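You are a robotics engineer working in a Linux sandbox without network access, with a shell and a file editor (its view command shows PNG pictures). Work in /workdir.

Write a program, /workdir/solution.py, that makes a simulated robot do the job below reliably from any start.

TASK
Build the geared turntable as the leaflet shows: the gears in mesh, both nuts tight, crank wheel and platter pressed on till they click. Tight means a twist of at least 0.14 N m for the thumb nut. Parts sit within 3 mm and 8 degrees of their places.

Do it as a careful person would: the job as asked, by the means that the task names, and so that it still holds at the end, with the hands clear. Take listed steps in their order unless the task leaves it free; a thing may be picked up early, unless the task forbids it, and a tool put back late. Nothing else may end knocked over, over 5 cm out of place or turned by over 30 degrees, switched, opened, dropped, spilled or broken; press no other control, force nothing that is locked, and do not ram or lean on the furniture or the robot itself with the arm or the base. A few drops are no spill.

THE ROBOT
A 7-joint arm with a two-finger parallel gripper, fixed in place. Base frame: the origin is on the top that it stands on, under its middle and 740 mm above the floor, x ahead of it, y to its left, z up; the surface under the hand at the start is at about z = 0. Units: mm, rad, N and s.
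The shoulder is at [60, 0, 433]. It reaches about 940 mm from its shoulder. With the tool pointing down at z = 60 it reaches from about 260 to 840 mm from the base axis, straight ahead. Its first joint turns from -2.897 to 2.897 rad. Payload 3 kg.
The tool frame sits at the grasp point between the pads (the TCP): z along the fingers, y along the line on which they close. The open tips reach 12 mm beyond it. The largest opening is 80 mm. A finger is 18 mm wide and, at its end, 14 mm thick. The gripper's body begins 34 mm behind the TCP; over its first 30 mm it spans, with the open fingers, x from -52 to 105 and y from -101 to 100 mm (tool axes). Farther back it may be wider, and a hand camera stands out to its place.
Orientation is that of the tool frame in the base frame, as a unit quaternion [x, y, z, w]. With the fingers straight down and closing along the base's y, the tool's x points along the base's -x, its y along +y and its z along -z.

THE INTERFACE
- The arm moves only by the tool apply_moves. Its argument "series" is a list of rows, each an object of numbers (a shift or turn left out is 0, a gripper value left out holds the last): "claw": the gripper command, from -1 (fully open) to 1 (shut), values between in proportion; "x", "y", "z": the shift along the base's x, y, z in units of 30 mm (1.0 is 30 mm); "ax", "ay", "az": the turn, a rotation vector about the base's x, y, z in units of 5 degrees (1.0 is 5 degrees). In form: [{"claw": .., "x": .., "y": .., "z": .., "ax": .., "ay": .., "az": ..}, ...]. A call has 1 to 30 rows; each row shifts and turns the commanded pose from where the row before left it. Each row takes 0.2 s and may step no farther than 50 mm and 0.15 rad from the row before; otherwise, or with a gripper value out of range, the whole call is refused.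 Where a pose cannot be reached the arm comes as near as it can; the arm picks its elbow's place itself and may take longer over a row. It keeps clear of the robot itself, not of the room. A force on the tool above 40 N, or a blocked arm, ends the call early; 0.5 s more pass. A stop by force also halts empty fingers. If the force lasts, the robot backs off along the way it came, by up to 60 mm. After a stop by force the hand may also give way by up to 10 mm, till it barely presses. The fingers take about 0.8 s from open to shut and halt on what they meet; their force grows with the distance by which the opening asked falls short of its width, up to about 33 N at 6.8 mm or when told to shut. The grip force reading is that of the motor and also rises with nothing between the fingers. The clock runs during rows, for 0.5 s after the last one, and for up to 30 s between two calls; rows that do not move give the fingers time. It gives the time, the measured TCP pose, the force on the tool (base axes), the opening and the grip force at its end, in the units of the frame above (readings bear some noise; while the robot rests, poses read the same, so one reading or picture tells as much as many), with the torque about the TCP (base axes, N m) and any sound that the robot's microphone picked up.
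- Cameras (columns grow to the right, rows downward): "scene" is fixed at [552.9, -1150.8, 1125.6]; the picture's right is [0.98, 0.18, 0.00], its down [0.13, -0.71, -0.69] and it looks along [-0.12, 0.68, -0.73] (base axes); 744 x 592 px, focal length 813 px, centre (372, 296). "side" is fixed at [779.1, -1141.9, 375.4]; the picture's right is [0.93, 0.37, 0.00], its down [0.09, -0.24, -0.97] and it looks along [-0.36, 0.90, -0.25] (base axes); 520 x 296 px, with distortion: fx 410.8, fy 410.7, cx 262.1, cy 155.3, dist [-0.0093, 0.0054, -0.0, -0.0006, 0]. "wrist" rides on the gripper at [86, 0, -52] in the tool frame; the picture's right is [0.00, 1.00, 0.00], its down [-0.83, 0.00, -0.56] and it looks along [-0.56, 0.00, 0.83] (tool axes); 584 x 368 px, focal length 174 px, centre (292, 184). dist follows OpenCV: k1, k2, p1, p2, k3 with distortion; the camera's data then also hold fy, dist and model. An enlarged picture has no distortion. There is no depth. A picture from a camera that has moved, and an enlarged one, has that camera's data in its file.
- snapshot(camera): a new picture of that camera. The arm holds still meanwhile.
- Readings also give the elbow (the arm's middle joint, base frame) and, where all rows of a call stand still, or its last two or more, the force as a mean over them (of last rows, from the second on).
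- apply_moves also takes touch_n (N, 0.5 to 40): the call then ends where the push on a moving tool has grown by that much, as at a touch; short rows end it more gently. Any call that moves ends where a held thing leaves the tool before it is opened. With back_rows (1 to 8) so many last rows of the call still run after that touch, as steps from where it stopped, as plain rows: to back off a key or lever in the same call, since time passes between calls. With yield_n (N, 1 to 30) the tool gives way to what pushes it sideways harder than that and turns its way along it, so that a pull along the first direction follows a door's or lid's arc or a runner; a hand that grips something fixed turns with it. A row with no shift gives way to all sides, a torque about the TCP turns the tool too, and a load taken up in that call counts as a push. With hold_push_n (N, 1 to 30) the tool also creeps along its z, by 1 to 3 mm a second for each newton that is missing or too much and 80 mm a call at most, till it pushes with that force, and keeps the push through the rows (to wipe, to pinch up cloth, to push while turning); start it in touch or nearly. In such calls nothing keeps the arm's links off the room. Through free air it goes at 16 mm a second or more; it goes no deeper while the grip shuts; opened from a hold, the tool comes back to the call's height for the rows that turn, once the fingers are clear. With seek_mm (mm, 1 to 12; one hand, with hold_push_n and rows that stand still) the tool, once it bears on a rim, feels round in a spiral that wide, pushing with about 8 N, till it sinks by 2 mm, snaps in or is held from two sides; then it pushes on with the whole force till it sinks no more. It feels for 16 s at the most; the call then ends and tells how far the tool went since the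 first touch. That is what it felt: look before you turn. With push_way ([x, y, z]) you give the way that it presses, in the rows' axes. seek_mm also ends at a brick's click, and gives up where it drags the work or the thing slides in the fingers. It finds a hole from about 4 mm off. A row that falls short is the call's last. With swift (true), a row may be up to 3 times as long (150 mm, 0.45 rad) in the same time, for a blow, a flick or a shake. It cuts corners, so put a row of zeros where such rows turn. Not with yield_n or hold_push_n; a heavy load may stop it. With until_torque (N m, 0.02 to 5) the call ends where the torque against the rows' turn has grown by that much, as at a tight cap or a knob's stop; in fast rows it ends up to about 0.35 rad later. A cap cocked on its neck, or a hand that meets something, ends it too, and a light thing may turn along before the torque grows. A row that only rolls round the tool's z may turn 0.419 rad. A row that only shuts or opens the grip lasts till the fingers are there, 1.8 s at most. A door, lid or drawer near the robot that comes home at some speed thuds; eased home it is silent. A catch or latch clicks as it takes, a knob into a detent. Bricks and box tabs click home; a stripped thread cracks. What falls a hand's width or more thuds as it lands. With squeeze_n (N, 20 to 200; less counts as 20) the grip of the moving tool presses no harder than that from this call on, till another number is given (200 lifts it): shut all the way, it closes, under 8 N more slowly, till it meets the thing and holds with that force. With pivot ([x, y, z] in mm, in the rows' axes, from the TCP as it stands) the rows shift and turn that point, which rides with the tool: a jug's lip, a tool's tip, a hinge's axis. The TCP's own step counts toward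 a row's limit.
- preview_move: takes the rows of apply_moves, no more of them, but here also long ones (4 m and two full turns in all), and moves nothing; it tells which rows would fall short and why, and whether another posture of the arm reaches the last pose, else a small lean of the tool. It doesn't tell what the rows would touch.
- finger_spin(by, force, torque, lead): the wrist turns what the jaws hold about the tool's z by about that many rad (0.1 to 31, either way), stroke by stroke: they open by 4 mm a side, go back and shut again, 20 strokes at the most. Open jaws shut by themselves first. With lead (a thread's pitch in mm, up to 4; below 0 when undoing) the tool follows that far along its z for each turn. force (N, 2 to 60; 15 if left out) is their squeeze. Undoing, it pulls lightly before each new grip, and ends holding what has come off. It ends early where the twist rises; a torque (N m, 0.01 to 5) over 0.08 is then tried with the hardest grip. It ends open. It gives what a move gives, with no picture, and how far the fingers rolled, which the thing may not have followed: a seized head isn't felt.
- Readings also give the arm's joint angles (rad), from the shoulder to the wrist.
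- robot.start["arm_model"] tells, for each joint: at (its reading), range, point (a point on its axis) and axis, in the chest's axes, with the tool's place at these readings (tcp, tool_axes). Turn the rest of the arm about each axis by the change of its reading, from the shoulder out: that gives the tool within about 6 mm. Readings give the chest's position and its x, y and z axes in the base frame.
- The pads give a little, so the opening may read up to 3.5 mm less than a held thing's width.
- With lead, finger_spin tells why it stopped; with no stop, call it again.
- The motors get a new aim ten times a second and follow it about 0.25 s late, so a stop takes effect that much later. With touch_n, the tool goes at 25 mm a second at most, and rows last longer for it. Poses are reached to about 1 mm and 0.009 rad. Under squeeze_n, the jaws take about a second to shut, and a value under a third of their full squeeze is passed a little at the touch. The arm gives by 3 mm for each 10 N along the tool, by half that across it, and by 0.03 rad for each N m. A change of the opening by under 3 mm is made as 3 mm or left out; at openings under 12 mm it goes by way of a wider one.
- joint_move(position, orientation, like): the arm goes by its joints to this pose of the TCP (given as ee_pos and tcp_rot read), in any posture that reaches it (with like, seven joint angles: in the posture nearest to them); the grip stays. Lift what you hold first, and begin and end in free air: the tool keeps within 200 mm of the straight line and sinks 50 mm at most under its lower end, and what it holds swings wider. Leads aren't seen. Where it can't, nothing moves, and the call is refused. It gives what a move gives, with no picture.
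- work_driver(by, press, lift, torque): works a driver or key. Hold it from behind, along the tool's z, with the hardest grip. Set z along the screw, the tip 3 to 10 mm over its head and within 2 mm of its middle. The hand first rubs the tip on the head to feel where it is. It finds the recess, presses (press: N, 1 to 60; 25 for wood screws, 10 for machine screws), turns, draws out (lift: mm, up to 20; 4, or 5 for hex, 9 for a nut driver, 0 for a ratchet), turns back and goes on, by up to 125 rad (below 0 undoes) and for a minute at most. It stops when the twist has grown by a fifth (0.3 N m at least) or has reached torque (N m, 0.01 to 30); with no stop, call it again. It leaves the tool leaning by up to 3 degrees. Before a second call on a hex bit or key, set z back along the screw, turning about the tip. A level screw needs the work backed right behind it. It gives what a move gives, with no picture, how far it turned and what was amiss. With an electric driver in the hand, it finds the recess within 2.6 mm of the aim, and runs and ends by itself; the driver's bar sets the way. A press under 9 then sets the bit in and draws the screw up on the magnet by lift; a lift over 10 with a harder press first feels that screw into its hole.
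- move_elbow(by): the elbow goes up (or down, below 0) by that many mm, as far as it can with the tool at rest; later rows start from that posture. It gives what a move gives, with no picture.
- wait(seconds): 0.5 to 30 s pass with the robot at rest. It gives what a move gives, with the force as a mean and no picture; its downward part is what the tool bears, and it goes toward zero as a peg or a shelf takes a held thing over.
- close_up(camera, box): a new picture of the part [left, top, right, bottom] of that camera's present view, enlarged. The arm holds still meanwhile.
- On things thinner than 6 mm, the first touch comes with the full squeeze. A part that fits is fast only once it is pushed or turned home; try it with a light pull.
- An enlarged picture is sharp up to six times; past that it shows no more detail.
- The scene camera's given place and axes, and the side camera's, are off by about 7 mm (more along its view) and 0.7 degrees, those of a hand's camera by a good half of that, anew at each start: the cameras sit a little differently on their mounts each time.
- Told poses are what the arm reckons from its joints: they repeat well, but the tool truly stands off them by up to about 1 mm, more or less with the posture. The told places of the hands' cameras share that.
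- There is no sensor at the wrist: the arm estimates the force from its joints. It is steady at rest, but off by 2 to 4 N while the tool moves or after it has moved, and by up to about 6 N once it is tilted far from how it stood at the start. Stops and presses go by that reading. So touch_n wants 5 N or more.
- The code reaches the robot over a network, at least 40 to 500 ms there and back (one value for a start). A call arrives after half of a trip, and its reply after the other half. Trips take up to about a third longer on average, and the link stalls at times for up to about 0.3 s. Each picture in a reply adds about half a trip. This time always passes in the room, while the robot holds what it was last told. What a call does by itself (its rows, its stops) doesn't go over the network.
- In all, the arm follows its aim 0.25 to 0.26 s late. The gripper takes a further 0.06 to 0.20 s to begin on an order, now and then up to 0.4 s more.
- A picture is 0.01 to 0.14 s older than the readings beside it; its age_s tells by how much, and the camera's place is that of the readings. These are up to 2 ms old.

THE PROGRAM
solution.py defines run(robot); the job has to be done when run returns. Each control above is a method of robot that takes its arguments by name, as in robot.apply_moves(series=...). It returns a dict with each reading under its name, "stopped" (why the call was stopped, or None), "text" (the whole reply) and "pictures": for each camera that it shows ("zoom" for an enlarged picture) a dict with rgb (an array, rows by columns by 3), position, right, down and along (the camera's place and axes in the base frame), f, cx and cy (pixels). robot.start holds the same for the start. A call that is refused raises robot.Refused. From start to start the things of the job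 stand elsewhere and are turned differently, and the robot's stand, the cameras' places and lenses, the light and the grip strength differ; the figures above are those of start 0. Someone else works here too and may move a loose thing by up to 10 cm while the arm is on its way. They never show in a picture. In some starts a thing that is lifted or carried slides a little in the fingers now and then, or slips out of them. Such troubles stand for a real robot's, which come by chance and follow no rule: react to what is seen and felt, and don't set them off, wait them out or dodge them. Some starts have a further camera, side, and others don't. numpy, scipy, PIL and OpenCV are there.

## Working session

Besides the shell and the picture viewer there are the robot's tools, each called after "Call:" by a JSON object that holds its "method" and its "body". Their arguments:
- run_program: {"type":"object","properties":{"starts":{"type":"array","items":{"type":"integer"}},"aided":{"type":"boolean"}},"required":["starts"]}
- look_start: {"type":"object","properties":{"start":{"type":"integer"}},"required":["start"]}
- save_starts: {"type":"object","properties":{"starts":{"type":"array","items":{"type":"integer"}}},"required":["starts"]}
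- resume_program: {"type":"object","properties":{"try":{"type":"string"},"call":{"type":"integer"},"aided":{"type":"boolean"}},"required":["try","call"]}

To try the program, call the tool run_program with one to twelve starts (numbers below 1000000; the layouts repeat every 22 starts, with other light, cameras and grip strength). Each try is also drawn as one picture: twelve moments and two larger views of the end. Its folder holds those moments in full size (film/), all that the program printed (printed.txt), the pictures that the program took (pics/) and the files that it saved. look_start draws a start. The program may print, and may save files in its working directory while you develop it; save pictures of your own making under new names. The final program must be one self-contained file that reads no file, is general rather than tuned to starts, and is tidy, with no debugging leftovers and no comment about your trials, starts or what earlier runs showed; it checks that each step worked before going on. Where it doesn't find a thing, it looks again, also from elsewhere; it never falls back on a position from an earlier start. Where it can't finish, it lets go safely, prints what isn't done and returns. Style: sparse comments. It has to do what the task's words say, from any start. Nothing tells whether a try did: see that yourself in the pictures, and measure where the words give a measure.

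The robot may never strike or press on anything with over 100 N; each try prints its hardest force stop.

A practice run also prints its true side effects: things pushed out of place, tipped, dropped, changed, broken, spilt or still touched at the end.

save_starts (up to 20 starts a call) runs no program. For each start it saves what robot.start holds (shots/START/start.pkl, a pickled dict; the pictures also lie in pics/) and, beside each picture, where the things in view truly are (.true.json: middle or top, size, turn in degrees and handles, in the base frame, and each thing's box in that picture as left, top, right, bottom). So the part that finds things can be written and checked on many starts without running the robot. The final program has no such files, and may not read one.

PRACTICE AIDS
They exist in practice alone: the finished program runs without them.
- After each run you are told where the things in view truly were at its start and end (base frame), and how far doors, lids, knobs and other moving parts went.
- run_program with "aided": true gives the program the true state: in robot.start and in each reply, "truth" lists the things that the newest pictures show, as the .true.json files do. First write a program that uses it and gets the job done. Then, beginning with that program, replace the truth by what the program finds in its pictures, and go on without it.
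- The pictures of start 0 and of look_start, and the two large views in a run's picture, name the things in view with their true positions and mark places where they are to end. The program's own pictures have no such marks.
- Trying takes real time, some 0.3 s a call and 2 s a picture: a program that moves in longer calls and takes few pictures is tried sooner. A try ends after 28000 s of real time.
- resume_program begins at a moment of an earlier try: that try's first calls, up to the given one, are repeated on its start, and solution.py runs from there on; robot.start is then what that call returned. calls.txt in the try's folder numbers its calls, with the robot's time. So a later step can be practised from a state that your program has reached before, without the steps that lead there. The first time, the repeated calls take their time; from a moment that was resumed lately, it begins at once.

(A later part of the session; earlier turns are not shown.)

```bash
cd /workdir; cat src/a_core.py src/b_view.py
```

```text
"""Builds the geared turntable in the order of the leaflet. Units: mm, rad, N."""
import contextlib
import itertools
from dataclasses import dataclass

import cv2
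import numpy as np
from scipy.optimize import least_squares
from scipy.spatial.transform import Rotation

PI = np.pi
DEG = PI / 180
UP = np.array([0.0, 0.0, 1.0])
FLIP = np.diag([1.0, -1.0, -1.0])
SHOULDER = np.array([60.0, 0.0, 433.0])
TIP = 12.0
LEAST_STRETCH, MOST_STRETCH = 216.0, 716.0


class Trouble(Exception):
    """A step did not work."""


class Missing(Trouble):
    """A thing was looked for in vain."""


def norm(v, axis=None):
    return np.linalg.norm(v, axis=axis)


def unit(v):
    return np.asarray(v, float) / norm(v)


def wrap(angle, period=2 * PI):
    return (angle + period / 2) % period - period / 2


def turn(vector):
    return Rotation.from_rotvec(vector).as_matrix()


def turn_of(matrix):
    return Rotation.from_matrix(matrix).as_rotvec()


def about_z(angle):
    c, s = np.cos(angle), np.sin(angle)
    return np.array([[c, -s, 0], [s, c, 0], [0, 0, 1.0]])


def level(angle):
    return np.array([np.cos(angle), np.sin(angle), 0.0])


def bearing_of(v):
    return np.arctan2(v[1], v[0])


def at_height(p, z):
    return np.array([p[0], p[1], z], float)


def swing(a, b):
    """The shortest turn from direction a to direction b."""
    axis = np.cross(a, b)
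    s = norm(axis)
    if s < 1e-9:
        return np.zeros(3) if np.dot(a, b) > 0 else PI * unit(np.cross(a, [0.6, 0.8, 0.1]))
    return axis / s * np.arctan2(s, np.dot(a, b))


def azimuth(p):
    return bearing_of(p - SHOULDER)


def tool_axes(heading, lean=0.0):
    """Fingers down, camera side towards heading; a positive lean raises the camera side."""
    return about_z(heading) @ FLIP @ turn([0, lean, 0])


def split(R):
    tilt = swing(-UP, R[:, 2])
    return bearing_of(turn(-tilt) @ R[:, 0]), tilt


def wrist_roll(p, heading):
    """How far the wrist is rolled from where the camera faces the robot."""
    return wrap(heading - azimuth(p) - 225 * DEG) + 45 * DEG


@dataclass
class Pose:
    p: np.ndarray
    R: np.ndarray

    def __call__(self, points):
        return np.asarray(points, float) @ self.R.T + self.p

    def local(self, points):
        return (np.asarray(points, float) - self.p) @ self.R

    def __matmul__(self, other):
        return Pose(self(other.p), self.R @ other.R)

    def inverse(self):
        return Pose(-self.p @ self.R, self.R.T)

    def shifted(self, by):
        return Pose(self.p + by, self.R)

    def raised_to(self, z):
        return Pose(at_height(self.p, z), self.R)

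    @property
    def yaw(self):
        return bearing_of(self.R[:, 0])

    @property
    def tilt(self):
        return np.arccos(np.clip(self.R[2, 2], -1, 1))


def flat_pose(x, y, z, yaw):
    return Pose(np.array([x, y, z], float), about_z(yaw))


def outward(p):
    return level(azimuth(p))


def wrist_centre(pose):
    z = pose.R[:, 2]
    return pose.p - 210 * z - 88 * unit(outward(pose.p) - z * (z @ outward(pose.p)))


def stretch(pose):
    """The distance from the shoulder to the wrist, which the elbow's range bounds."""
    return norm(wrist_centre(pose) - SHOULDER)


def within_reach(pose):
    """The pose, pushed away from the robot as far as the folded elbow needs."""
    while stretch(pose) < LEAST_STRETCH:
        pose = pose.shifted(outward(pose.p) * 0.5)
    return pose


def between(a, b, shares):
    """Tool poses on the way from a to b: round the robot, and rolled the way that the wrist allows."""
    (h0, t0), (h1, t1) = split(a.R), split(b.R)
    sweep = wrap(azimuth(b.p) - azimuth(a.p))
    roll = wrap(h1 - h0)
    if abs(roll) > 25 * DEG or abs(sweep) > 10 * DEG:
        roll = sweep + wrist_roll(b.p, h1) - wrist_roll(a.p, h0)
    end, t1 = SHOULDER + about_z(-sweep) @ (b.p - SHOULDER), about_z(-sweep) @ t1
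    return [within_reach(Pose(SHOULDER + about_z(s * sweep) @ (a.p + s * (end - a.p) - SHOULDER),
                              turn(about_z(s * sweep) @ (t0 + s * (t1 - t0))) @ tool_axes(h0 + s * roll)))
            for s in shares]


class Arm:
    """Keeps track of the commanded and the measured pose."""

    def __init__(self, robot):
        self.robot = robot
        self.heard = ""
        self.read(robot.start)
        self.aim = self.pose

    def read(self, reply):
        self.reply = reply
        self.pose = Pose(np.array(reply["ee_pos"], float), Rotation.from_quat(reply["tcp_rot"]).as_matrix())
        self.force = np.array(reply.get("mean force", reply["wrist_force"]), float)
        self.width = reply["gripper_width"]
        self.stopped = reply["stopped"]
        self.heard += str(reply.get("heard", ""))

    def call(self, name, **options):
        try:
            self.read(getattr(self.robot, name)(**options))
        except self.robot.Refused as refusal:
            raise Trouble(f"{name} was refused ({refusal})") from refusal
        return self.reply

    def rows(self, poses):
        """The rows through these poses, rounded as the controller rounds them, and where they end."""
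        rows, at = [], self.aim
        for pose in poses:
            shift, twist = (pose.p - at.p).round(1), turn_of(pose.R @ at.R.T).round(3)
            rows.append(dict(zip(("x", "y", "z", "ax", "ay", "az"), np.r_[shift / 30, twist / (5 * DEG)].tolist())))
            at = Pose(at.p + shift, turn(twist) @ at.R)
        return rows, at

    def follow(self, poses, rest=0, **options):
        """Runs through the poses, one a row. Returns False where the arm was stopped on the way."""
        poses = list(poses) + [poses[-1]] * rest
        for k in range(0, len(poses), 30):
            start, chunk = self.aim, poses[k:k + 30]
            rows, end = self.rows(chunk)
            self.call("apply_moves", series=rows, **options)
            self.aim = end
            if self.stopped or "hold_push_n" in options or "yield_n" in options:
                self.aim = self.pose
            if self.stopped and "on the row's line" in self.stopped and norm(chunk[-1].p - start.p) > 1e-6:
                way = unit(chunk[-1].p - start.p)
                self.aim = Pose(start.p + way * ((self.pose.p - start.p) @ way), start.R)
            if self.stopped:
                return False
        return True

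    def line(self, goal, speed=170.0, rest=0, **options):
        way = between(self.aim, goal, np.linspace(0, 1, 13))
        need = max(max(norm(b.p - a.p) / (0.2 * speed), norm(turn_of(b.R @ a.R.T)) / 0.135) for a, b in zip(way, way[1:]))
        count = max(1, int(np.ceil(12 * need)))
        paces = np.r_[0.4, np.ones(count - 1), 0.6, 0.2] if count > 1 and speed > 30 else np.ones(count)
        return self.follow(between(self.aim, goal, np.cumsum(paces) / paces.sum()), rest, **options)

    def settle(self, goal, within=0.35, tries=4):
        """Closes the loop on the measured pose."""
        for _ in range(tries):
            shift, twist = goal.p - self.pose.p, turn_of(goal.R @ self.pose.R.T)
            if norm(shift[:2]) < within and abs(shift[2]) < 2 * within and norm(twist) < 0.006:
                break
            if norm(shift) > 12 or norm(twist) > 0.12:
                raise Trouble("the arm does not get to its aim")
            gain = 1.0 if norm(shift) > 1.5 else 0.6
            self.follow([Pose(self.aim.p + gain * shift, turn(twist * 0.7) @ self.aim.R)], rest=2)
        self.aim = goal

    def roll(self, by, rate=0.4):
        count = int(np.ceil(abs(by) / rate))
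        return not count or self.follow([Pose(self.aim.p, self.aim.R @ about_z(by * k / count)) for k in range(1, count + 1)])

    def unwind(self):
        """Rolls the wrist away from the ends of its range."""
        roll, (low, high) = self.reply["joint angles"][6], self.robot.start["arm_model"]["range"][6]
        self.roll(np.clip(roll, low + 0.7, high - 0.7) - roll, 0.14)

    def open_to(self, width, squeeze=200):
        """A stop by force halts the fingers, so they are told again."""
        for _ in range(2):
            self.call("apply_moves", series=[{"claw": float(np.clip(1 - width / 40, -1, 1))}], squeeze_n=squeeze)
            if not self.stopped:
                return
            self.aim = self.pose

    def reaches(self, goals):
        poses = [pose for a, b in zip([self.aim] + goals, goals) for pose in between(a, b, np.arange(1, 6) / 5)]
        try:
            return "every row is in reach" in self.robot.preview_move(series=self.rows(poses)[0])["text"]
        except self.robot.Refused:
            return False


# ---------------------------------------------------------------- pictures

WRIST_MOUNT = Pose(np.array([86.3, 0.0, -52.0]),
                   np.array([[0, -0.8271, -0.5621], [1, 0, 0], [0, -0.5621, 0.8271]]))


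class View:
    """A picture with the pose of its camera (axes: right, down, along)."""

    def __init__(self, picture, camera, tool=None, width=80.0):
        self.rgb = picture["rgb"]
        self.f = picture["f"]
        self.centre = np.array([picture["cx"], picture["cy"]]) - 0.5
        self.size = np.array(self.rgb.shape[1::-1])
        self.camera, self.tool, self.width = camera, tool, width
        self.smooth = cv2.GaussianBlur(self.rgb.astype(np.float32), (0, 0), 0.8)
        self.tone = 20 * np.sqrt(self.smooth + 6)

    def project(self, points):
        d = self.camera.local(points)
        return d[..., :2] / np.maximum(d[..., 2:], 1.0) * self.f + self.centre

    def on_plane(self, pixels, z):
        uv = (np.asarray(pixels, float) - self.centre) / self.f
        ray = np.concatenate([uv, np.ones(uv.shape[:-1] + (1,))], -1) @ self.camera.R.T
        return self.camera.p + ray * ((z - self.camera.p[2]) / np.minimum(ray[..., 2:], -0.02))

    def shows(self, points, margin=0):
        uv = self.project(points)
        return np.all((uv >= margin) & (uv <= self.size - 1 - margin), axis=-1)

    def scale(self, point):
        """Pixels per mm at that point."""
        return self.f / max(self.camera.local(point)[2], 1.0)

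    def shrunk(self, factor):
        cx, cy = factor * (self.centre + 0.5)
        rgb = cv2.resize(self.rgb, None, fx=factor, fy=factor, interpolation=cv2.INTER_AREA)
        return View(dict(rgb=rgb, f=factor * self.f, cx=cx, cy=cy), self.camera, self.tool, self.width)


def sample(image, pixels):
    """Values of an image at any array of pixel places; zero outside."""
    flat = pixels.reshape(-1, 2).astype(np.float32)
    grid = np.pad(flat, ((0, -len(flat) % 1024), (0, 0))).reshape(-1, 1024, 2)
    values = cv2.remap(image, grid[..., 0], grid[..., 1], cv2.INTER_LINEAR)
    return values.reshape((-1,) + image.shape[2:])[:len(flat)].reshape(pixels.shape[:-1] + image.shape[2:])


def fixed_view(picture):
    u, _, vt = np.linalg.svd(np.array([picture[k] for k in ("right", "down", "along")]).T)
    return View(picture, Pose(np.array(picture["position"], float), u @ vt))


def tints(view):
    """Per pixel: red over green, blue over green and brightness, all as logarithms."""
    r, g, b = np.log(view.smooth + 10).transpose(2, 0, 1)
    return np.dstack([r - g, b - g, (r + g + b) / 3])


def wood_tint(tint):
    """The tint of the table top: the commonest of the wooden ones."""
    t = tint[::3, ::3].reshape(-1, 3)
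    wooden = t[(t[:, 0] - t[:, 1] > 0.24) & (t[:, 0] - t[:, 1] < 0.85) & (t[:, 0] > 0) & (t[:, 0] < 0.4) & (t[:, 2] > 3.9)]
    if len(wooden) < 50:
        return np.array([0.15, -0.27, 5.1])
    middle = np.median(wooden, axis=0)
    for _ in range(3):
        near = wooden[norm((wooden - middle) * [1, 1, 0.2], axis=1) < 0.1]
        middle = np.median(near, axis=0) if len(near) else middle
    return middle


def ramp(x, low, high):
    return np.clip((x - low) / (high - low), 0, 1).astype(np.float32)


def colours(view):
    """Soft masks of the kit's colours, judged against the table top in the same picture."""
    if not hasattr(view, "masks"):
        tint = tints(view)
        u, v, light = (tint - wood_tint(tint)).transpose(2, 0, 1)
        red = ramp(u, 0.14, 0.3) * ramp(u + v, 0.08, 0.28)
        green = ramp(u, -0.3, -0.5) * ramp(v, 0.3, 0.15)
        blue = ramp(v, 0.42, 0.62)
        gold = ramp(v, -0.16, -0.32) * (1 - red) * (1 - green)
        plain = (1 - red) * (1 - green) * (1 - blue) * (1 - gold)
        neutral = plain * np.maximum(ramp(light, -0.6, -0.95), ramp(v - u, 0.17, 0.3))
        view.masks = dict(red=red, green=green, blue=blue, gold=gold, neutral=neutral, wood=plain - neutral)
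    return view.masks


class Eyes:
    """Takes pictures; the hand camera's mount is corrected once it has been calibrated."""

    def __init__(self, robot, arm):
        self.robot, self.arm = robot, arm
        self.mount = WRIST_MOUNT
        self.wrist = View(robot.start["pictures"]["wrist"], None)
        self.fixed = {name: fixed_view(p) for name, p in robot.start["pictures"].items() if name != "wrist"}

    def enlarge(self, name, whole, points):
        low, high = np.zeros(2), whole.size
        if points is not None:
            uv = whole.project(points) + 0.5
            low, high = np.clip(uv.min(0), 0, whole.size), np.clip(uv.max(0), 0, whole.size)
            half = np.maximum(high - low, whole.size / 6) / 2
            middle = np.clip((low + high) / 2, half, whole.size - half)
            low, high = middle - half, middle + half
        box = [int(round(v)) for v in (*low, *high)]
        return self.robot.close_up(camera=name, box=box)["pictures"]["zoom"]

    def look(self, points=None):
        """A picture from the hand that holds these points."""
        self.wrist.camera = self.arm.pose @ self.mount
        return View(self.enlarge("wrist", self.wrist, points), self.wrist.camera, self.arm.pose, self.arm.width)

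    def look_from(self, name, points=None):
        return fixed_view(self.enlarge(name, self.fixed[name], points))


def box_around(p, radius, low, high):
    return np.array([(p[0] + radius * np.cos(a), p[1] + radius * np.sin(a), z)
                     for a in np.arange(8) * PI / 4 for z in (low, high)])


# ---------------------------------------------------------------- edges

def circle(radius, z, x=0.0, count=None):
    """Edge samples: each row holds a point and the edge's direction there."""
    a = np.linspace(0, 2 * PI, count or int(np.clip(5 * radius, 16, 72)), endpoint=False)
    c, s, o = np.cos(a), np.sin(a), np.zeros_like(a)
    return np.stack([x + radius * c, radius * s, z + o, -s, c, o], 1)


def polygon(corners, step, corner=1.5):
    rows = []
    for a, b in zip(corners, np.roll(corners, -1, 0)):
        length = norm(b - a)
        inset = min(0.25, corner / length)
        count = int(max(1, round(length / step)))
        rows += [np.r_[a + s * (b - a), unit(b - a)] for s in (np.linspace(inset, 1 - inset, count) if count > 1 else [0.5])]
    return np.array(rows)


def rectangle(middle, a, b, step, corner=1.5):
    return polygon(middle + np.array([(-a, -b, 0), (a, -b, 0), (a, b, 0), (-a, b, 0)]), step, corner)


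def moved(edges, pose):
    return np.hstack([pose(edges[:, :3]), edges[:, 3:] @ pose.R.T])


def image_edges(view, edges):
    """Pixel places and unit normals of edge samples."""
    uv = view.project(edges[..., :3])
    t = view.project(edges[..., :3] + 0.05 * edges[..., 3:]) - uv
    t /= np.maximum(norm(t, axis=-1)[..., None], 1e-9)
    return uv, np.stack([t[..., 1], -t[..., 0]], -1)


def grain(view):
    if not hasattr(view, "noise"):
        view.noise = float(np.median(norm(np.diff(view.tone[::2], axis=1), axis=2))) + 0.15
    return view.noise


def nearest_edges(view, edges, reach):
    """Searches across each edge sample; gives the places found, the normals and which ones are sound."""
    uv, n = image_edges(view, edges)
    offsets = np.arange(-reach - 1, reach + 1.01, 0.5)
    line = uv[:, None] + n[:, None] * offsets[None, :, None]
    profile = sum(sample(view.tone, line + k * n[:, None, ::-1] * (1, -1)) for k in (-1.5, 0, 1.5)) / 3
    slope, offsets = norm(profile[:, 2:] - profile[:, :-2], axis=2), offsets[1:-1]
    peak = (slope[:, 1:-1] >= slope[:, :-2]) & (slope[:, 1:-1] > slope[:, 2:])
    merit = np.sqrt(slope[:, 1:-1]) * peak * np.exp(-0.5 * (offsets[1:-1] / reach) ** 2)
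    i, k = np.arange(len(uv)), np.argmax(merit, 1) + 1
    a, b, c = slope[i, k - 1], slope[i, k], slope[i, k + 1]
    offset = offsets[k] + 0.25 * np.clip((a - c) / np.minimum(a - 2 * b + c, -1e-6), -1, 1)
    sound = peak[i, k - 1] & (b > 2 * grain(view)) & view.shows(edges[:, :3], reach + 3)
    return uv + n * offset[:, None], n, sound


def ridges(view, blur):
    """Thin edges as a field of doubled angles, about 1 long on an edge and spread by blur pixels."""
    if not hasattr(view, "thin"):
        gx, gy = (cv2.Sobel(view.tone, cv2.CV_32F, *d, scale=0.125) for d in ((1, 0), (0, 1)))
        a, b = (cv2.GaussianBlur(v.sum(2), (0, 0), 0.7) for v in (gx * gx - gy * gy, 2 * gx * gy))
        power, angle = np.hypot(a, b), np.arctan2(b, a) / 2
        grid, step = np.dstack(np.meshgrid(*map(np.arange, view.size))), np.dstack([np.cos(angle), np.sin(angle)])
        crest = (power >= sample(power, grid + step)) & (power > sample(power, grid - step))
        view.thin = np.dstack([a, b]) * (crest / (power + (2 * grain(view)) ** 2))[..., None]
    return cv2.GaussianBlur(view.thin.astype(np.float32), (0, 0), blur) * 2.5 * blur


def agreement(view, field, edges, shifts=np.zeros((1, 3))):
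    """For each shift, how well the edge samples lie on edges of the picture (0 to about 1)."""
    nx, ny = image_edges(view, edges)[1].T
    found = sample(field, view.project(edges[None, :, :3] + shifts[:, None]))
    return np.clip(found[..., 0] * (nx * nx - ny * ny) + found[..., 1] * 2 * nx * ny, -0.3, 1).mean(1)
```

```bash
cd /workdir; cat src/c_parts.py src/d_site.py
```

```text
# ---------------------------------------------------------------- parts

@dataclass
class Grip:
    """Height of the TCP on the part, the part's width there, and the turns and offsets that are allowed."""
    z: float
    width: float
    turn: float = 0.0
    period: float = 0.0
    slides: tuple = (0,)
    shifts: tuple = (0,)
    cost: float = 0.0


@dataclass(eq=False)
class Kind:
    """Solids are upright cylinders (x, radius, low, high); walls are those whose sides show as edges."""
    name: str
    colour: str
    solids: list
    edges: np.ndarray
    walls: list
    period: float
    grips: list

    def __post_init__(self):
        self.height = max(high for _, _, _, high in self.solids)
        self.radius = max(abs(x) + r for x, r, _, _ in self.solids)
        self.hull = np.vstack([circle(r, z, x, 16)[:, :3] for x, r, *zs in self.solids for z in zs])
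        self.reversible = len({solid[1:] for solid in self.solids}) == 1


def teeth(count, z, phase=0.0):
    tip, root = count + 2.0, count - 2.4
    flanks = [(count - 1.4, 1.45, -0.05), (count + 0.8, 1.0, -0.4)] if count > 12 else [(10.7, 1.2, 0.1), (13.0, 0.9, -0.42)]
    tooth = [(r, s * half, z, *unit([1, s * slant, 0])) for r, half, slant in flanks for s in (-1, 1)]
    tooth = np.vstack([tooth, [tip, 0, z, 0, 1, 0], circle(root, z, count=2 * count)[1]])
    return np.vstack([moved(tooth, flat_pose(0, 0, 0, phase + 2 * PI * k / count)) for k in range(count)])


def hexagon(top):
    def corners(radius, z):
        return np.array([at_height(radius * level(a), z) for a in (np.arange(6) + 0.5) * PI / 3])
    return polygon(corners(4.6, top), 1.5)


def tube(name, colour, radius, bore, height, grip_z, shifts=(0,)):
    body = [(0, radius, 0, height)]
    return Kind(name, colour, body, np.vstack([circle(radius, height), circle(bore, height)]), body, 0,
                [Grip(grip_z, 2 * radius, slides=(0, -3, 3), shifts=shifts)])


WIDE_SLIDES = (0, -6, 6, -11, 11, -15, 15)
WHEEL_GRIP = Grip(13.5, 51.6, 7.5 * DEG, 15 * DEG, WIDE_SLIDES, cost=12)
BEARING = tube("thrust bearing", "neutral", 9.5, 4.2, 7, 13.3, (0, -7, 7, -14, 14))
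SHORT_SPACER = tube("short spacer", "neutral", 7, 4.2, 16, 18)
LONG_SPACER = tube("long spacer", "green", 7, 4.2, 25, 23.5)
PILLAR = tube("pillar", "neutral", 7, 3.3, 35, 30)
NUT = Kind("thumb nut", "gold", [(0, 7.5, 0, 2), (0, 9.6, 2, 11)], np.vstack([circle(9.53, 11), circle(3.3, 11)]),
           [(0, 9.7, 2, 11)], 0, [Grip(13.7, 19.4, slides=(0, -3, 3), shifts=(0, -7, 7, -14, 14))])
DRIVE_GEAR = Kind("drive gear", "red", [(0, 14, 0, 8), (0, 7, 8, 36), (0, 5.3, 36, 47)],
                  np.vstack([teeth(12, 8), hexagon(47)]), [(0, 7, 8, 36)], 60 * DEG, [Grip(32, 14)])
DOUBLE_GEAR = Kind("double gear", "gold", [(0, 26, 0, 8), (0, 14, 8, 17)],
                   np.vstack([teeth(24, 8), teeth(12, 17, 22.5 * DEG), circle(4.2, 17)]), [],
                   30 * DEG, [Grip(21.5, 27.2, 7.5 * DEG, 30 * DEG), WHEEL_GRIP])
PLATTER_GEAR = Kind("platter gear", "blue", [(0, 26, 0, 8), (0, 7, 8, 18), (0, 5.3, 18, 29)],
                    np.vstack([teeth(24, 8), hexagon(29)]), [(0, 7, 8, 18)], 60 * DEG, [Grip(21.5, 14), WHEEL_GRIP])
CRANK = Kind("crank wheel", "red", [(0, 10, 0, 12), (0, 23.6, 12, 20), (16, 4.5, 20, 39)],
             circle(23.5, 20), [(16, 4.5, 20, 38)], 2 * PI, [Grip(22, 48, slides=WIDE_SLIDES)])
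PLATTER = Kind("platter", "blue", [(0, 10, 0, 12), (0, 28.6, 12, 19.4), (0, 26, 19, 20)],
               np.vstack([circle(28.5, 19.4), circle(26, 20)]), [], 0, [Grip(22, 58, slides=WIDE_SLIDES)])
BRIDGE_HOLES = [(s * x, r) for x, r in ((18.25, 4.5), (54.75, 7.6), (92.75, 3.5)) for s in (-1, 1)]
BRIDGE = Kind("bridge", "neutral", [(x, 13, 0, 6) for x in np.linspace(-90, 90, 19)],
              np.vstack([rectangle(6 * UP, 103, 13, 6)] + [circle(r, 6, x, 16) for x, r in BRIDGE_HOLES]), [],
              PI, [Grip(11, 26, 0, PI, (0, -10, 10, -20, 20), (0, -7, 7, -14, 14))])
SMALL_KINDS = [BEARING, SHORT_SPACER, LONG_SPACER, PILLAR, NUT, DRIVE_GEAR, DOUBLE_GEAR, PLATTER_GEAR, CRANK, PLATTER]


@dataclass(eq=False)
class Thing:
    kind: Kind
    pose: Pose
    merit: float = 0.0

    @property
    def middle(self):
        return self.pose(UP * self.kind.height / 2)

    @property
    def bodies(self):
        return self.pose(self.kind.hull).reshape(len(self.kind.solids), -1, 3)

    def surround(self, margin):
        """Points that frame the thing in a picture."""
        return (self.pose(self.kind.hull)[:, None] + margin * np.vstack([np.eye(3), -np.eye(3)])).reshape(-1, 3)

    def distance(self, points):
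        """How far each point is outside the thing; below zero inside."""
        p, solids = self.pose.local(points)[..., None, :], np.array(self.kind.solids, float)
        sideways = np.hypot(p[..., 0] - solids[:, 0], p[..., 1]) - solids[:, 1]
        return np.maximum(sideways, np.maximum(solids[:, 2] - p[..., 2], p[..., 2] - solids[:, 3])).min(-1)


def in_hand_shape(points, width):
    """Which points (tool axes) lie within the fingers or the gripper's body."""
    x, y, z = abs(points[..., 0]), abs(points[..., 1]) - width / 2, points[..., 2]
    out = np.clip(-0.7 * (z + 5), 0, 12)
    return ((x < 10.5) & (y > out - 0.5) & (y < 15.5 + out) & (z < TIP + 0.5)) | ((z < -33) & (x < 22))


def outline(view, thing, others=()):
    """The thing's edge samples, in its own axes, that the camera can see."""
    eye, rows = thing.pose.local(view.camera.p), [thing.kind.edges]
    for x, radius, low, high in thing.kind.walls:
        way, span = eye[:2] - (x, 0), np.arange(low + 1.5, high - 1, 1.5)
        if norm(way) > 1.5 * radius:
            for side in (-1, 1):
                foot = radius * level(bearing_of(way) + side * np.arccos(radius / norm(way))) + (x, 0, 0)
                rows.append(np.array([np.r_[at_height(foot, z), UP] for z in span]).reshape(-1, 6))
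            rows.append(circle(radius, low, x)[::2])
    edges = np.vstack(rows)
    points = thing.pose(edges[:, :3])
    ways = view.camera.p - points
    rays = points[:, None] + (ways / norm(ways, axis=1)[:, None])[:, None] * np.geomspace(0.8, 110, 36)[:, None]
    hidden = np.any([(other.distance(rays) < (-0.2 if other is thing else 0.5)).any(1) for other in (thing, *others)], 0)
    if view.tool:
        hidden |= in_hand_shape(view.tool.local(rays), view.width).any(1)
    return edges[~hidden & view.shows(points, 4)]


def nudged(pose, change, frame):
    """The pose shifted and turned about its own origin, both along the axes of frame."""
    return Pose(pose.p + frame @ change[:3], turn(frame @ change[3:]) @ pose.R)


def grid_of(*axes):
    return np.array(list(itertools.product(*axes)), float)


def steps(half, step):
    return np.arange(-(half // step), half // step + 1) * step


def refine(views, thing, freedom, frame=np.eye(3), others=(), reaches=(1.2, 0.7, 0.4)):
    """Fits the pose to the edges nearby; freedom gives how far each of the six changes may be expected to go."""
    freedom, x = np.array(freedom, float), np.zeros(6)
    for reach in reaches:
        now, found = Thing(thing.kind, nudged(thing.pose, x * freedom, frame)), []
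        for view in views:
            edges, scale = outline(view, now, others), view.scale(now.middle)
            if len(edges) > 5:
                places, normals, sound = nearest_edges(view, moved(edges, now.pose), max(2.0, reach * scale))
                found.append((view, edges[sound, :3], places[sound], normals[sound] / (0.5 + 0.08 * scale)))

        def residuals(y):
            pose = nudged(thing.pose, y * freedom, frame)
            misses = np.concatenate([[0]] + [((view.project(pose(p)) - q) * n).sum(1) for view, p, q, n in found])
            return np.r_[np.sign(misses) * np.sqrt(np.log1p(misses ** 2)), y]
        x = least_squares(residuals, x, method="lm", max_nfev=120, ftol=1e-4).x
    fitted = Thing(thing.kind, nudged(thing.pose, x * freedom, frame))
    seen = [(view, moved(edges, fitted.pose)) for view in views for edges in [outline(view, fitted, others)] if len(edges)]
    total = sum(len(edges) * agreement(view, ridges(view, 1 + 0.08 * view.scale(fitted.middle)), edges)[0] for view, edges in seen)
    fitted.merit = total / max(sum(len(edges) for _, edges in seen), 0.3 * len(thing.kind.edges))
    return fitted


def match(view, thing, shifts, turns, freedom, frame=np.eye(3), others=()):
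    """Tries all shifts and turns on the picture's edges, then refines the best few."""
    field, trials = ridges(view, max(1.0, 0.45 * view.scale(thing.middle))), []
    shifts = shifts @ frame.T
    for twist in turns:
        turned = Thing(thing.kind, nudged(thing.pose, np.r_[0, 0, 0, twist], frame))
        edges = outline(view, turned, others)
        if len(edges) > 5:
            scores = agreement(view, field, moved(edges, turned.pose), shifts)
            for _ in range(2):
                best = np.argmax(scores)
                trials.append((scores[best], turned.pose.shifted(shifts[best])))
                scores[norm(shifts - shifts[best], axis=1) < 2] = -1
    trials.sort(key=lambda trial: -trial[0])
    fits = [refine([view], Thing(thing.kind, pose), freedom, frame, others)
            for score, pose in trials[:4] if score >= 0.8 * trials[0][0]]
    return max(fits, key=lambda fit: fit.merit, default=Thing(thing.kind, thing.pose))


def yaws_of(kind):
    """Turns about the axis that cover the part's symmetry."""
    step = {CRANK: 4 * DEG, DRIVE_GEAR: 4 * DEG}.get(kind, 2.5 * DEG)
    return grid_of([0], [0], np.arange(0, max(kind.period, step / 2), step))


def match_standing(view, thing, spread=7.0):
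    """The exact place of a part that stands on the table."""
    shifts = grid_of(steps(spread, 0.8), steps(spread, 0.8), [0])
    turns = grid_of([0], [0], steps(4 * DEG, 0.4 * DEG)) if thing.kind is BRIDGE else yaws_of(thing.kind)
    return match(view, thing, shifts, turns, [3, 3, 0.1, 0, 0, 0.1 * (thing.kind.period > 0)])


# ---------------------------------------------------------------- base and leaflet

PLATE_TOP = 10.0
MARKS = {"red": np.array([-54.75, -34.5, PLATE_TOP]), "blue": np.array([54.75, -34.5, PLATE_TOP])}


def patch(x0, x1, y0, y1, z, step):
    x, y = np.meshgrid(np.arange(x0 + step / 2, x1, step), np.arange(y0 + step / 2, y1, step))
    return np.stack([x.ravel(), y.ravel(), np.full(x.size, z)], 1)


def frame_around(a, b, z, step):
    """Points on the outline of a rectangle with half sides a and b."""
    x, y = np.arange(-a, a, step), np.arange(-b, b, step)
    return np.array([(u, s * b, z) for u in x for s in (-1, 1)] + [(s * a, u, z) for u in y for s in (-1, 1)], float)


def blobs(mask, least=4):
    """Pixel lists of the connected patches of a soft mask."""
    count, labels, stats, _ = cv2.connectedComponentsWithStats((mask > 0.5).astype(np.uint8))
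    found = []
    for k in range(1, count):
        x, y, w, h, area = stats[k]
        if area >= least:
            found.append(np.argwhere(labels[y:y + h, x:x + w] == k)[:, ::-1] + (x, y))
    return found


def mark_places(view, colour):
    """Middles of the patches that have the size and shape of a mark on the plate."""
    places = []
    for pixels in blobs(colours(view)[colour]):
        points = view.on_plane(pixels, PLATE_TOP)
        (x, y), sides, _ = cv2.minAreaRect(points[:, :2].astype(np.float32))
        if 18 < max(sides) < 40 and min(sides) < 13:
            places.append(np.array([x, y, PLATE_TOP]))
    return places


def find_base(view):
    """The base's pose, from its two marks on a dark plate that has table all round it."""
    masks = colours(view)
    plate, around = patch(-104, 104, -28, 34, PLATE_TOP, 8), frame_around(124, 54, 0, 8)
    best, best_score = None, 1.0
    for red, blue in itertools.product(mark_places(view, "red"), mark_places(view, "blue")):
        if abs(norm(blue - red) - 109.5) < 12:
            R = about_z(bearing_of(blue - red))
            pose = Pose(at_height((red + blue) / 2 + R @ [0, 34.5, 0], 0), R)
            score = sample(masks["neutral"], view.project(pose(plate))).mean() + sample(masks["wood"], view.project(pose(around))).mean()
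            if score > best_score:
                best, best_score = pose, score
    return best


POSTS = [(-92.75, 63.8), (-54.75, 43.0), (-18.25, 55.0), (18.25, 55.0), (54.75, 43.0), (92.75, 63.8)]
MARK_EDGES = np.vstack([rectangle(middle, 15, 2.5, 2.0) for middle in MARKS.values()])
TIP_EDGES = np.vstack([circle(2.0 if abs(x) > 90 else 2.5, z, x, 12) for x, z in POSTS])
PLATE_EDGES = rectangle(8.7 * UP, 111.5, 39.6, 5, corner=6)
BASE = Kind("base", "neutral",
            [(x, 3 if abs(x) > 90 else 4, PLATE_TOP, z) for x, z in POSTS] + [(x, 42, 0, 8.5) for x in steps(75, 25)],
            np.vstack([MARK_EDGES, TIP_EDGES, PLATE_EDGES]), [], 2 * PI, [])


def calibrate(views, base):
    """Solves for the hand camera's mount and the base's pose from several views of the base."""
    def unpack(x):
        mount = WRIST_MOUNT @ Pose(x[:3], turn(x[3:6]))
        for view in views:
            view.camera = view.tool @ mount
        return mount, flat_pose(*x[6:])

    def solve(misses, x):
        def residuals(y):
            return np.r_[misses(unpack(y)[1]), y[:3] / 8, y[3:6] / 0.015, y[8] / 3]
        return least_squares(residuals, x, loss="cauchy", f_scale=0.8, x_scale="jac").x

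    x = np.r_[np.zeros(6), base.p, base.yaw]
    unpack(x)
    seen = [(view, MARKS[colour], view.project(place)) for view in views for colour in MARKS
            for place in mark_places(view, colour)
            if norm(place - base(MARKS[colour])) < 22 and view.shows(box_around(place, 17, 10, 10)[[0, 4, 8, 12]]).all()]
    if len(seen) < 5:
        raise Trouble("the base's marks are not seen")
    x = solve(lambda pose: np.concatenate([(v.project(pose(p)) - uv) / 4 for v, p, uv in seen]), x)
    both = np.vstack([MARK_EDGES, TIP_EDGES])
    for model, reach in ((MARK_EDGES, 5), (MARK_EDGES, 3), (both, 4), (both, 2.5), (both, 2)):
        pose = unpack(x)[1]
        found = [nearest_edges(view, moved(model, pose), reach) for view in views]

        def misses(pose):
            points = pose(model[:, :3])
            return np.concatenate([((v.project(points) - q) * n).sum(1)[ok] for v, (q, n, ok) in zip(views, found)])
        x = solve(misses, x)
    mount, base = unpack(x)
    if np.median(abs(misses(base))) > 0.8 or norm(x[:3]) > 15:
        raise Trouble("the hand camera's calibration does not fit")
    return mount, base


BOARD_HALF, BOARD_RISE = 210.0, np.array([0.0, 0.454, 0.891])


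def clear_of_hand(view, points):
    """Which points are in the picture and not behind the open fingers."""
    if view.tool is None:
        return view.shows(points)
    x, y, z = np.moveaxis(view.tool.local(points) - WRIST_MOUNT.p, -1, 0)
    return view.shows(points) & (z > 0) & ((x > -1.05 * z) | ((abs(y) < 0.5 * z) & (x > -2.5 * z)))


def find_leaflet(views, base):
    """The middle of the board's lower edge: a pale border with table beside and in front of it."""
    def border(inset):
        foot = [(x, 0, 0) + inset * (BOARD_RISE if inset > 0 else np.array([0, 1, 0])) for x in np.arange(-200, 201, 20)]
        return np.array(foot + [(s * (BOARD_HALF - inset), 0, 0) + h * BOARD_RISE for s in (-1, 1) for h in range(10, 100, 12)])

    def merits(trials):
        c, s = np.cos(trials[:, 2:]), np.sin(trials[:, 2:])
        inner, outer = (base(np.dstack([trials[:, :1] + c * x - s * y, trials[:, 1:2] + s * x + c * y, z + 0 * c]))
                        for x, y, z in (border(5).T, border(-6).T))
        total, count = 0, 20
        for view in views:
            seen, wood = clear_of_hand(view, inner) & clear_of_hand(view, outer), colours(view)["wood"]
            step = sample(wood, view.project(outer)) - sample(wood, view.project(inner))
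            total, count = total + (step * seen).sum(1), count + seen.sum(1)
        return total / count

    best = np.array([0, 230, 0])
    for trials in (grid_of(steps(260, 10), steps(90, 6), steps(24 * DEG, 2 * DEG)),
                   grid_of(steps(16, 2), steps(8, 1), steps(2 * DEG, 0.4 * DEG))):
        scores = merits(best + trials)
        best = best + trials[scores > scores.max() - 0.01].mean(0)
    return base @ flat_pose(best[0], best[1], 0, best[2]) if scores.max() > 0.35 else None


def extent(points, way):
    along = points @ np.array([way, np.cross(UP, way)]).T
    return (along.max(0) + along.min(0)) / 2, along.max(0) - along.min(0)


def colour_fits(kind, share):
    if kind is PLATTER:
        return share["blue"] > 0.08 and share["neutral"] > 0.25
    return share[kind.colour] > 0.35


def sight(view, kind, pixels):
    """The pose in which the part's silhouette covers these pixels, and by how many mm it misses them."""
    floor = 12.0 if kind is BRIDGE else 0.0
    plane = floor + kind.height / 2
    points = view.on_plane(pixels, plane)
    place, yaw = at_height(points.mean(0), floor), 0.0
    way = unit(at_height(place - view.camera.p + 0.01, 0))
    hull = kind.hull[:64] if kind is CRANK else kind.hull
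    if kind is BRIDGE:
        way = np.linalg.svd(points - points.mean(0), full_matrices=False)[2][0]
        yaw = bearing_of(way)
    middle, size = extent(points, way)
    for _ in range(2):
        model_middle, model_size = extent(view.on_plane(view.project(flat_pose(*place, yaw)(hull)), plane), way)
        place = place + (middle - model_middle) @ np.array([way, np.cross(UP, way)])
    return flat_pose(*place, yaw), abs(size - model_size) * (0.6, 1)


def shade(view):
    """How much paler each pixel is than its surroundings."""
    light = np.clip(tints(view)[..., 2] * 70 - 150, 0, 255).astype(np.uint8)
    return (light - cv2.medianBlur(light, 2 * int(view.f / 14) + 1).astype(float)) / 70


def spots(view):
    return ramp(abs(shade(view)), 0.08, 0.22)


def sightings(view):
    """Patches on the table that have the colour and the size of a part; the small grey ones may show by shade alone."""
    masks, found = colours(view), []
    layers = [masks[k] for k in ("red", "green", "blue", "gold", "neutral")] + [1 - masks["wood"], spots(view)]
    for layer, pixels in ((layer, pixels) for layer in layers for pixels in blobs(layer, 8)):
        place = view.on_plane(pixels.mean(0), 10)
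        scale, span = view.scale(place), np.ptp(view.on_plane(pixels, 10), axis=0).max()
        if not 9 < span < 230 or place[2] > 11 or pixels.min() < 1 or (pixels.max(0) > view.size - 2).any():
            continue
        rim = cv2.convexHull(pixels.astype(np.int32))[:, 0]
        inside = np.zeros(view.size[::-1], np.uint8)
        cv2.fillConvexPoly(inside, rim, 1)
        gap = cv2.distanceTransform(1 - inside, cv2.DIST_L2, 3)
        around = masks["wood"][(gap > 1 + 1.5 * scale) & (gap < 3 + 5 * scale)].mean()
        share = {k: mask[inside > 0].mean() for k, mask in masks.items()}
        for kind in SMALL_KINDS + [BRIDGE]:
            faint = kind in (BEARING, SHORT_SPACER) and layer is layers[-1] and share["neutral"] + share["wood"] > 0.8
            if around > 0.5 and (faint or colour_fits(kind, share)):
                pose, miss = sight(view, kind, pixels)
                slack = 3.0 + 1.5 / scale + 0.12 * kind.radius + 6 * (kind is BRIDGE)
                merit = around * np.exp(-0.5 * (norm(miss) / slack) ** 2) * (0.6 if faint else 1)
                if merit > 0.07 and clear_of_hand(view, pose.p):
                    found.append(Thing(kind, pose, merit))
    return sorted(found, key=lambda thing: -thing.merit)
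```

```bash
cd /workdir; cat src/e_plan.py src/ef_fallen.py
```

```text
# ---------------------------------------------------------------- keeping clear

def slab(xs, ys, zs, pad=0.0):
    return np.array([(x, y, z, pad) for x in xs for y in ys for z in zs], float)


BODY = np.vstack([slab(np.linspace(-19, 19, 5), np.linspace(-94, 94, 21), [-34]),
                  slab([-21, 0, 21], np.linspace(-101, 101, 21), [-46]),
                  slab([-26, 0, 26], [-102, -50, 50, 102], [-70, -100, -130]),
                  slab([-52, -42, -30], [-16, 0, 16], [-44, -60, -80]),
                  slab([96], [-13, 0, 13], [-50]), slab([75, 109], [-13, 13], [-63, -72]),
                  slab([50], [0], [-84], 8), slab([0], [0], [-130], 46), slab([0], [0], [-175, -215], 62)])


def finger_points(width):
    rows = []
    for z in (12, 6, 0, -6, -14, -23):
        across = width / 2 + np.array([0, 7, 14.5]) + max(0, -0.7 * (z + 6))
        rows.append(slab([-9, 0, 9], np.r_[across, -across], [z]))
    return np.vstack(rows)


def arm_points(pose):
    """The gripper's body, the wrist and the forearm as points with a padding each."""
    wrist = wrist_centre(pose)
    forearm = wrist + np.array([0, 70, 140, 210])[:, None] * unit(SHOULDER + 120 * UP - wrist)
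    return np.vstack([np.c_[pose(BODY[:, :3]), BODY[:, 3]], np.c_[forearm, np.full(4, 65)]])


class Room:
    """What is known to stand on the table."""

    def __init__(self):
        self.base = self.leaflet = self.rest = self.fallen = None
        self.loose, self.built, self.level = [], [], 0.0

    def move_base(self, pose):
        for thing in self.built:
            thing.pose = pose @ self.base.pose.inverse() @ thing.pose
        self.base = Thing(BASE, pose)

    def things(self, *but):
        return [t for t in [self.base, self.rest, self.fallen] + self.built + self.loose if t and t not in but]

    def distance(self, points, but=()):
        x, y, z = points.T
        nearest = np.max([x - 146, y - 216, -120 - y, z - 102, 66 - z], 0)
        if self.leaflet:
            x, y, z = self.leaflet.local(points).T
            board = np.max([abs(x) - BOARD_HALF, z * BOARD_RISE[1] - y * BOARD_RISE[2], y - 195, z - 265], 0)
            nearest = np.minimum(nearest, board - 6)
        for thing in self.things(*but):
            close = norm(points - thing.middle, axis=1) < thing.kind.radius + thing.kind.height + 90
            nearest[close] = np.minimum(nearest[close], thing.distance(points[close]))
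        return nearest

    def in_bounds(self, point):
        x, y, _ = self.base.pose.local(point)
        return abs(x) < 560 and abs(y) < 380 and self.distance(point[None], self.things())[0] > 3

    def clearance(self, poses, width, target=None, held=None):
        """The least gap on the way; the fingers and what they hold may be close to the target."""
        arm = np.vstack([arm_points(pose) for pose in poses])
        ends = finger_points(width)[:, :3]
        if held:
            ends = np.vstack([ends, held.pose(held.kind.hull)])
        gaps = np.minimum(self.distance(arm[:, :3]), arm[:, 2]) - arm[:, 3] - 2
        return min(gaps.min(), self.distance(np.vstack([pose(ends) for pose in poses]), [target]).min())


REST = Kind("rest", "neutral", [(x, 26, 0, 12) for x in (-54, 54)], np.zeros((0, 6)), [], PI, [])
STANDOFF = 78.0


def backed(pose, by):
    return within_reach(pose.shifted(-by * pose.R[:, 2]))


def rolls_well(pose):
    return -103 * DEG < wrist_roll(pose.p, split(pose.R)[0]) < 193 * DEG


@dataclass
class Grasp:
    pose: Pose
    grip: Grip
    opening: float
    plain: bool

    @property
    def way(self):
        return between(backed(self.pose, STANDOFF), self.pose, [0, 0.3, 0.5, 0.65, 0.8, 0.9, 1])


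def grasp_on(thing, grip, heading, lean=0.0, slide=0.0, shift=0.0):
    """The lowest corner of the fingers goes where the tips belong; slide is along the pads, shift across them."""
    R = tool_axes(heading, lean)
    corner = -np.clip(lean / (20 * DEG), -1, 1) * (5 if grip.z < 15 else 2)
    height = max(thing.pose.p[2] + grip.z - TIP, 1.3) + (9 - abs(corner)) * abs(np.sin(lean))
    anchor = at_height(thing.pose.p + slide * level(heading) + shift * R[:, 1], height)
    plain = lean == 0 and grip.cost == 0 and (abs(slide) + abs(shift) < 4 or thing.kind is BRIDGE)
    return Grasp(Pose(anchor - R @ [corner, 0, TIP], R), grip, min(80.0, grip.width + 13 + 2 * abs(shift)), plain)


def graded_grasp(room, thing, grasp):
    """The grasp with a cost for tight gaps and a long reach, or None where it can't be made."""
    reach = stretch(grasp.pose)
    if LEAST_STRETCH + 1 < reach < MOST_STRETCH and rolls_well(grasp.pose) and room.clearance([grasp.pose], grasp.opening, thing) > 0:
        way, held = grasp.way, Thing(thing.kind, grasp.pose.inverse() @ thing.pose)
        gap = min(room.clearance(way, grasp.opening, thing), room.clearance(way[:-3], grasp.grip.width, thing, held))
        bent = norm(way[0].p - grasp.pose([0, 0, -STANDOFF]))
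        if gap > 0:
            return 5 * (not grasp.plain) + max(0, reach - 708) / 2 + bent / 8 + 0.2 * max(0, 9 - gap) ** 2, grasp


def cheapest_first(options, graded):
    """Each option begins with its least cost, and is worked out only once that can still win."""
    ranked = []
    for cost, *option in sorted(options, key=lambda entry: entry[0]):
        while ranked and ranked[0][0] <= cost:
            yield ranked.pop(0)[1]
        result = graded(*option)
        if result:
            ranked = sorted(ranked + [(cost + result[0], result[1])], key=lambda entry: entry[0])
    yield from (grasp for _, grasp in ranked)


def grasps(room, thing, now):
    """Grasps on a standing part that keep clear of everything, the plainest first."""
    roll_now, options = wrist_roll(now.p, split(now.R)[0]), []
    for grip in thing.kind.grips:
        first = thing.pose.yaw + grip.turn if grip.period else split(now.R)[0]
        for heading in first + np.arange(0, 2 * PI - 0.01, grip.period or 7.5 * DEG):
            roll = abs(wrist_roll(thing.pose.p, heading) - roll_now)
            options += [(grip.cost + roll + abs(lean) / (4 * DEG) + (abs(slide) + abs(shift)) / 2, grip, heading, lean, slide, shift)
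                        for lean, slide, shift in itertools.product(steps(55, 5) * DEG, grip.slides, grip.shifts)]
    return cheapest_first(options, lambda *option: graded_grasp(room, thing, grasp_on(thing, *option)))


# ---------------------------------------------------------------- fallen parts

PLATE_BOX = grid_of([-112, 112], [-40, 40], [0, PLATE_TOP])
GOOD_OVERLAP = 0.62


def cover(view, bodies, margin=0.0):
    """A soft mask of the pixels that these convex bodies cover."""
    image = np.zeros(view.size[::-1], np.uint8)
    for points in bodies:
        if view.camera.local(points)[:, 2].min() > 10:
            rim = cv2.convexHull((16 * view.project(points)).astype(np.int32))
            cv2.fillConvexPoly(image, rim, 255, cv2.LINE_AA, 4)
            if margin:
                cv2.polylines(image, [rim], True, 255, int(2 * margin * view.scale(points[0])) + 1, cv2.LINE_AA, 4)
    return image / np.float32(255)


def traces(view, room, kind):
    """What may be a stray part of that kind in the picture, and how much each pixel can tell."""
    masks, base = colours(view), room.base
    mask, plate, posts = masks[kind.colour], cover(view, [base.pose(PLATE_BOX)], 1.5), list(base.bodies[:len(POSTS)])
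    alike, others = [], []
    for thing in room.things(base, room.fallen):
        shares_colour = thing.kind.colour == kind.colour or {thing.kind.colour, kind.colour} == {"neutral", "blue"}
        (alike if shares_colour else others).extend(thing.bodies)
    if kind.colour == "neutral":
        mask = plate * spots(view) + (1 - plate) * np.maximum(mask, ramp(shade(view), 0.1, 0.22))
        alike += posts
    if kind is PLATTER:
        mask = np.maximum(mask, masks["neutral"] * (1 - plate))
    alike += [base.pose(middle + grid_of([-15, 15], [-2.5, 2.5], [0])) for middle in MARKS.values()]
    size = 2 * int(view.f / 200) + 3
    mask = cv2.morphologyEx(mask, cv2.MORPH_CLOSE, cv2.getStructuringElement(cv2.MORPH_ELLIPSE, (size, size)))
    pixels = np.dstack(np.meshgrid(*map(np.arange, view.size)))
    weight = (1 - cover(view, alike, 2)) * np.maximum(mask, 1 - cover(view, others + posts, 1))
    weight *= clear_of_hand(view, view.on_plane(pixels, 0))
    return mask * weight, weight


def strays(view, room, kind):
    """Places of the patches that no known thing accounts for, the likeliest first."""
    found = []
    for pixels in blobs(traces(view, room, kind)[0], 8):
        place = view.on_plane(pixels.mean(0), 10)
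        if place[2] < 11 and room.in_bounds(place):
            share = len(pixels) / max(cover(view, Thing(kind, flat_pose(*place[:2], 0, 0)).bodies).sum(), 1)
            if 0.25 < share < 2.2:
                found.append((abs(np.log(share)), place))
    return [place for _, place in sorted(found, key=lambda entry: entry[0])]


def crossing(views, masks):
    """The point where the sight lines through the masks' middles meet."""
    lines, sums = 1e-6 * np.eye(3), np.zeros(3)
    for view, mask in zip(views, masks):
        m = cv2.moments(mask)
        if m["m00"] > 1:
            way = unit(view.on_plane([m["m10"] / m["m00"], m["m01"] / m["m00"]], 0) - view.camera.p)
            across = np.eye(3) - np.outer(way, way)
            lines, sums = lines + across, sums + across @ view.camera.p
    return np.linalg.solve(lines, sums)


def attitudes(kind):
    if kind is BRIDGE:
        return [about_z(yaw) for yaw in np.arange(0, PI, 6 * DEG)]
    tilts = np.linspace(0, PI / 2, 5) if kind.reversible else np.linspace(0, PI, 9)
    return [about_z(heading) @ turn([0, tilt, 0]) @ about_z(spin) for tilt in tilts
            for heading in np.linspace(0, 2 * PI, max(1, round(16 * np.sin(tilt))), endpoint=False)
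            for spin in np.arange(4 if kind is CRANK else 1) * PI / 2]


def match_fallen(views, room, kind, place):
    """The pose, in any attitude, that rests on something and whose silhouettes agree best with the views."""
    size = np.hypot(kind.radius, kind.height / 2)
    views = [view.shrunk(min(1.0, max(1.0, 36 / size) / view.scale(place))) for view in views]
    masks, weights = zip(*(traces(view, room, kind) for view in views))
    masks = [mask * cover(view, [box_around(place, size + 12, 0, 2 * min(size, 25))]) for view, mask in zip(views, masks)]
    centre = crossing(views, masks)

    def placed(middle, R):
        return Thing(kind, Pose(middle - R @ UP * kind.height / 2, R))

    def drawn(thing):
        return [cover(view, thing.bodies) * weight for view, weight in zip(views, weights)]

    def judged(middle, R):
        thing = placed(middle, R)
        pairs, points = list(zip(drawn(thing), masks)), thing.pose(kind.hull)
        overlap = sum(np.minimum(*pair).sum() for pair in pairs) / (1 + sum(np.maximum(*pair).sum() for pair in pairs))
        gap = min(points[:, 2].min() - room.level, room.distance(points, [room.fallen]).min())
        thing.merit = overlap - 0.012 * max(0, abs(gap) - 1)
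        return thing

    def polished(best):
        for step in (3, 1.5, 0.7, 0.35):
            for _ in range(5):
                before = best
                for change in np.vstack([np.eye(6), -np.eye(6)]) * step:
                    trial = judged(best.middle + change[:3], turn(change[3:] / size) @ best.pose.R)
                    best = trial if trial.merit > best.merit else best
                if best is before:
                    break
        return best

    trials = [judged(2 * centre - crossing(views, drawn(placed(centre, R))), R) for R in attitudes(kind)]
    return max(map(polished, sorted(trials, key=lambda t: -t.merit)[:6]), key=lambda t: t.merit)


def fallen_grasps(room, thing):
    """Grasps across a fallen part, first those from which it can be stood up in one go."""
    kind, options = thing.kind, []
    poses = [thing.pose] + [thing.pose @ Pose(kind.height * UP, FLIP)] * kind.reversible
    turns = [(lean, tool_axes(heading, lean)) for lean in steps(PI, 5 * DEG)
             for heading in np.arange(0, 2 * PI, PI if kind is BRIDGE else 15 * DEG)]
    for pose, (x, radius, low, high), (lean, R) in itertools.product(poses, kind.solids, turns):
        slant = np.arccos(np.clip(-pose.R[2] @ R[:, 2], -1, 1))
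        if slant < 56 * DEG and high - low >= 6 and abs(x) < 25:
            cost = max(0, lean - 50 * DEG, -28 * DEG - lean) / (2 * DEG) + slant / (8 * DEG) + abs(x) / 5
            anchor = pose([x, 0, max((low + high) / 2, high - 10)])
            options += [(cost + extra, anchor, pose.R @ R, Grip(high, 2 * radius), depth, play)
                        for extra, depth, play in ((0, 3, 14), (2, 8, 14), (5, 3, 7), (7, 8, 7))]

    def graded(anchor, R, grip, depth, play):
        pose = Pose(anchor - R @ [-np.clip(10 * R[2, 0], -4, 4), 0, depth], R)
        fingers = finger_points(grip.width + 1)[:, :3]
        pose = pose.shifted(UP * max(0, room.level + 1.5 - pose(finger_points(grip.width + play)[:, :3])[:, 2].min()))
        along, _, deep = pose.local(anchor)
        if abs(along) < 8 and deep < 10.5 and thing.distance(pose(fingers)).min() > -0.5:
            return graded_grasp(room, thing, Grasp(pose, grip, min(80.0, grip.width + play), False))
    return cheapest_first(options, graded)
```

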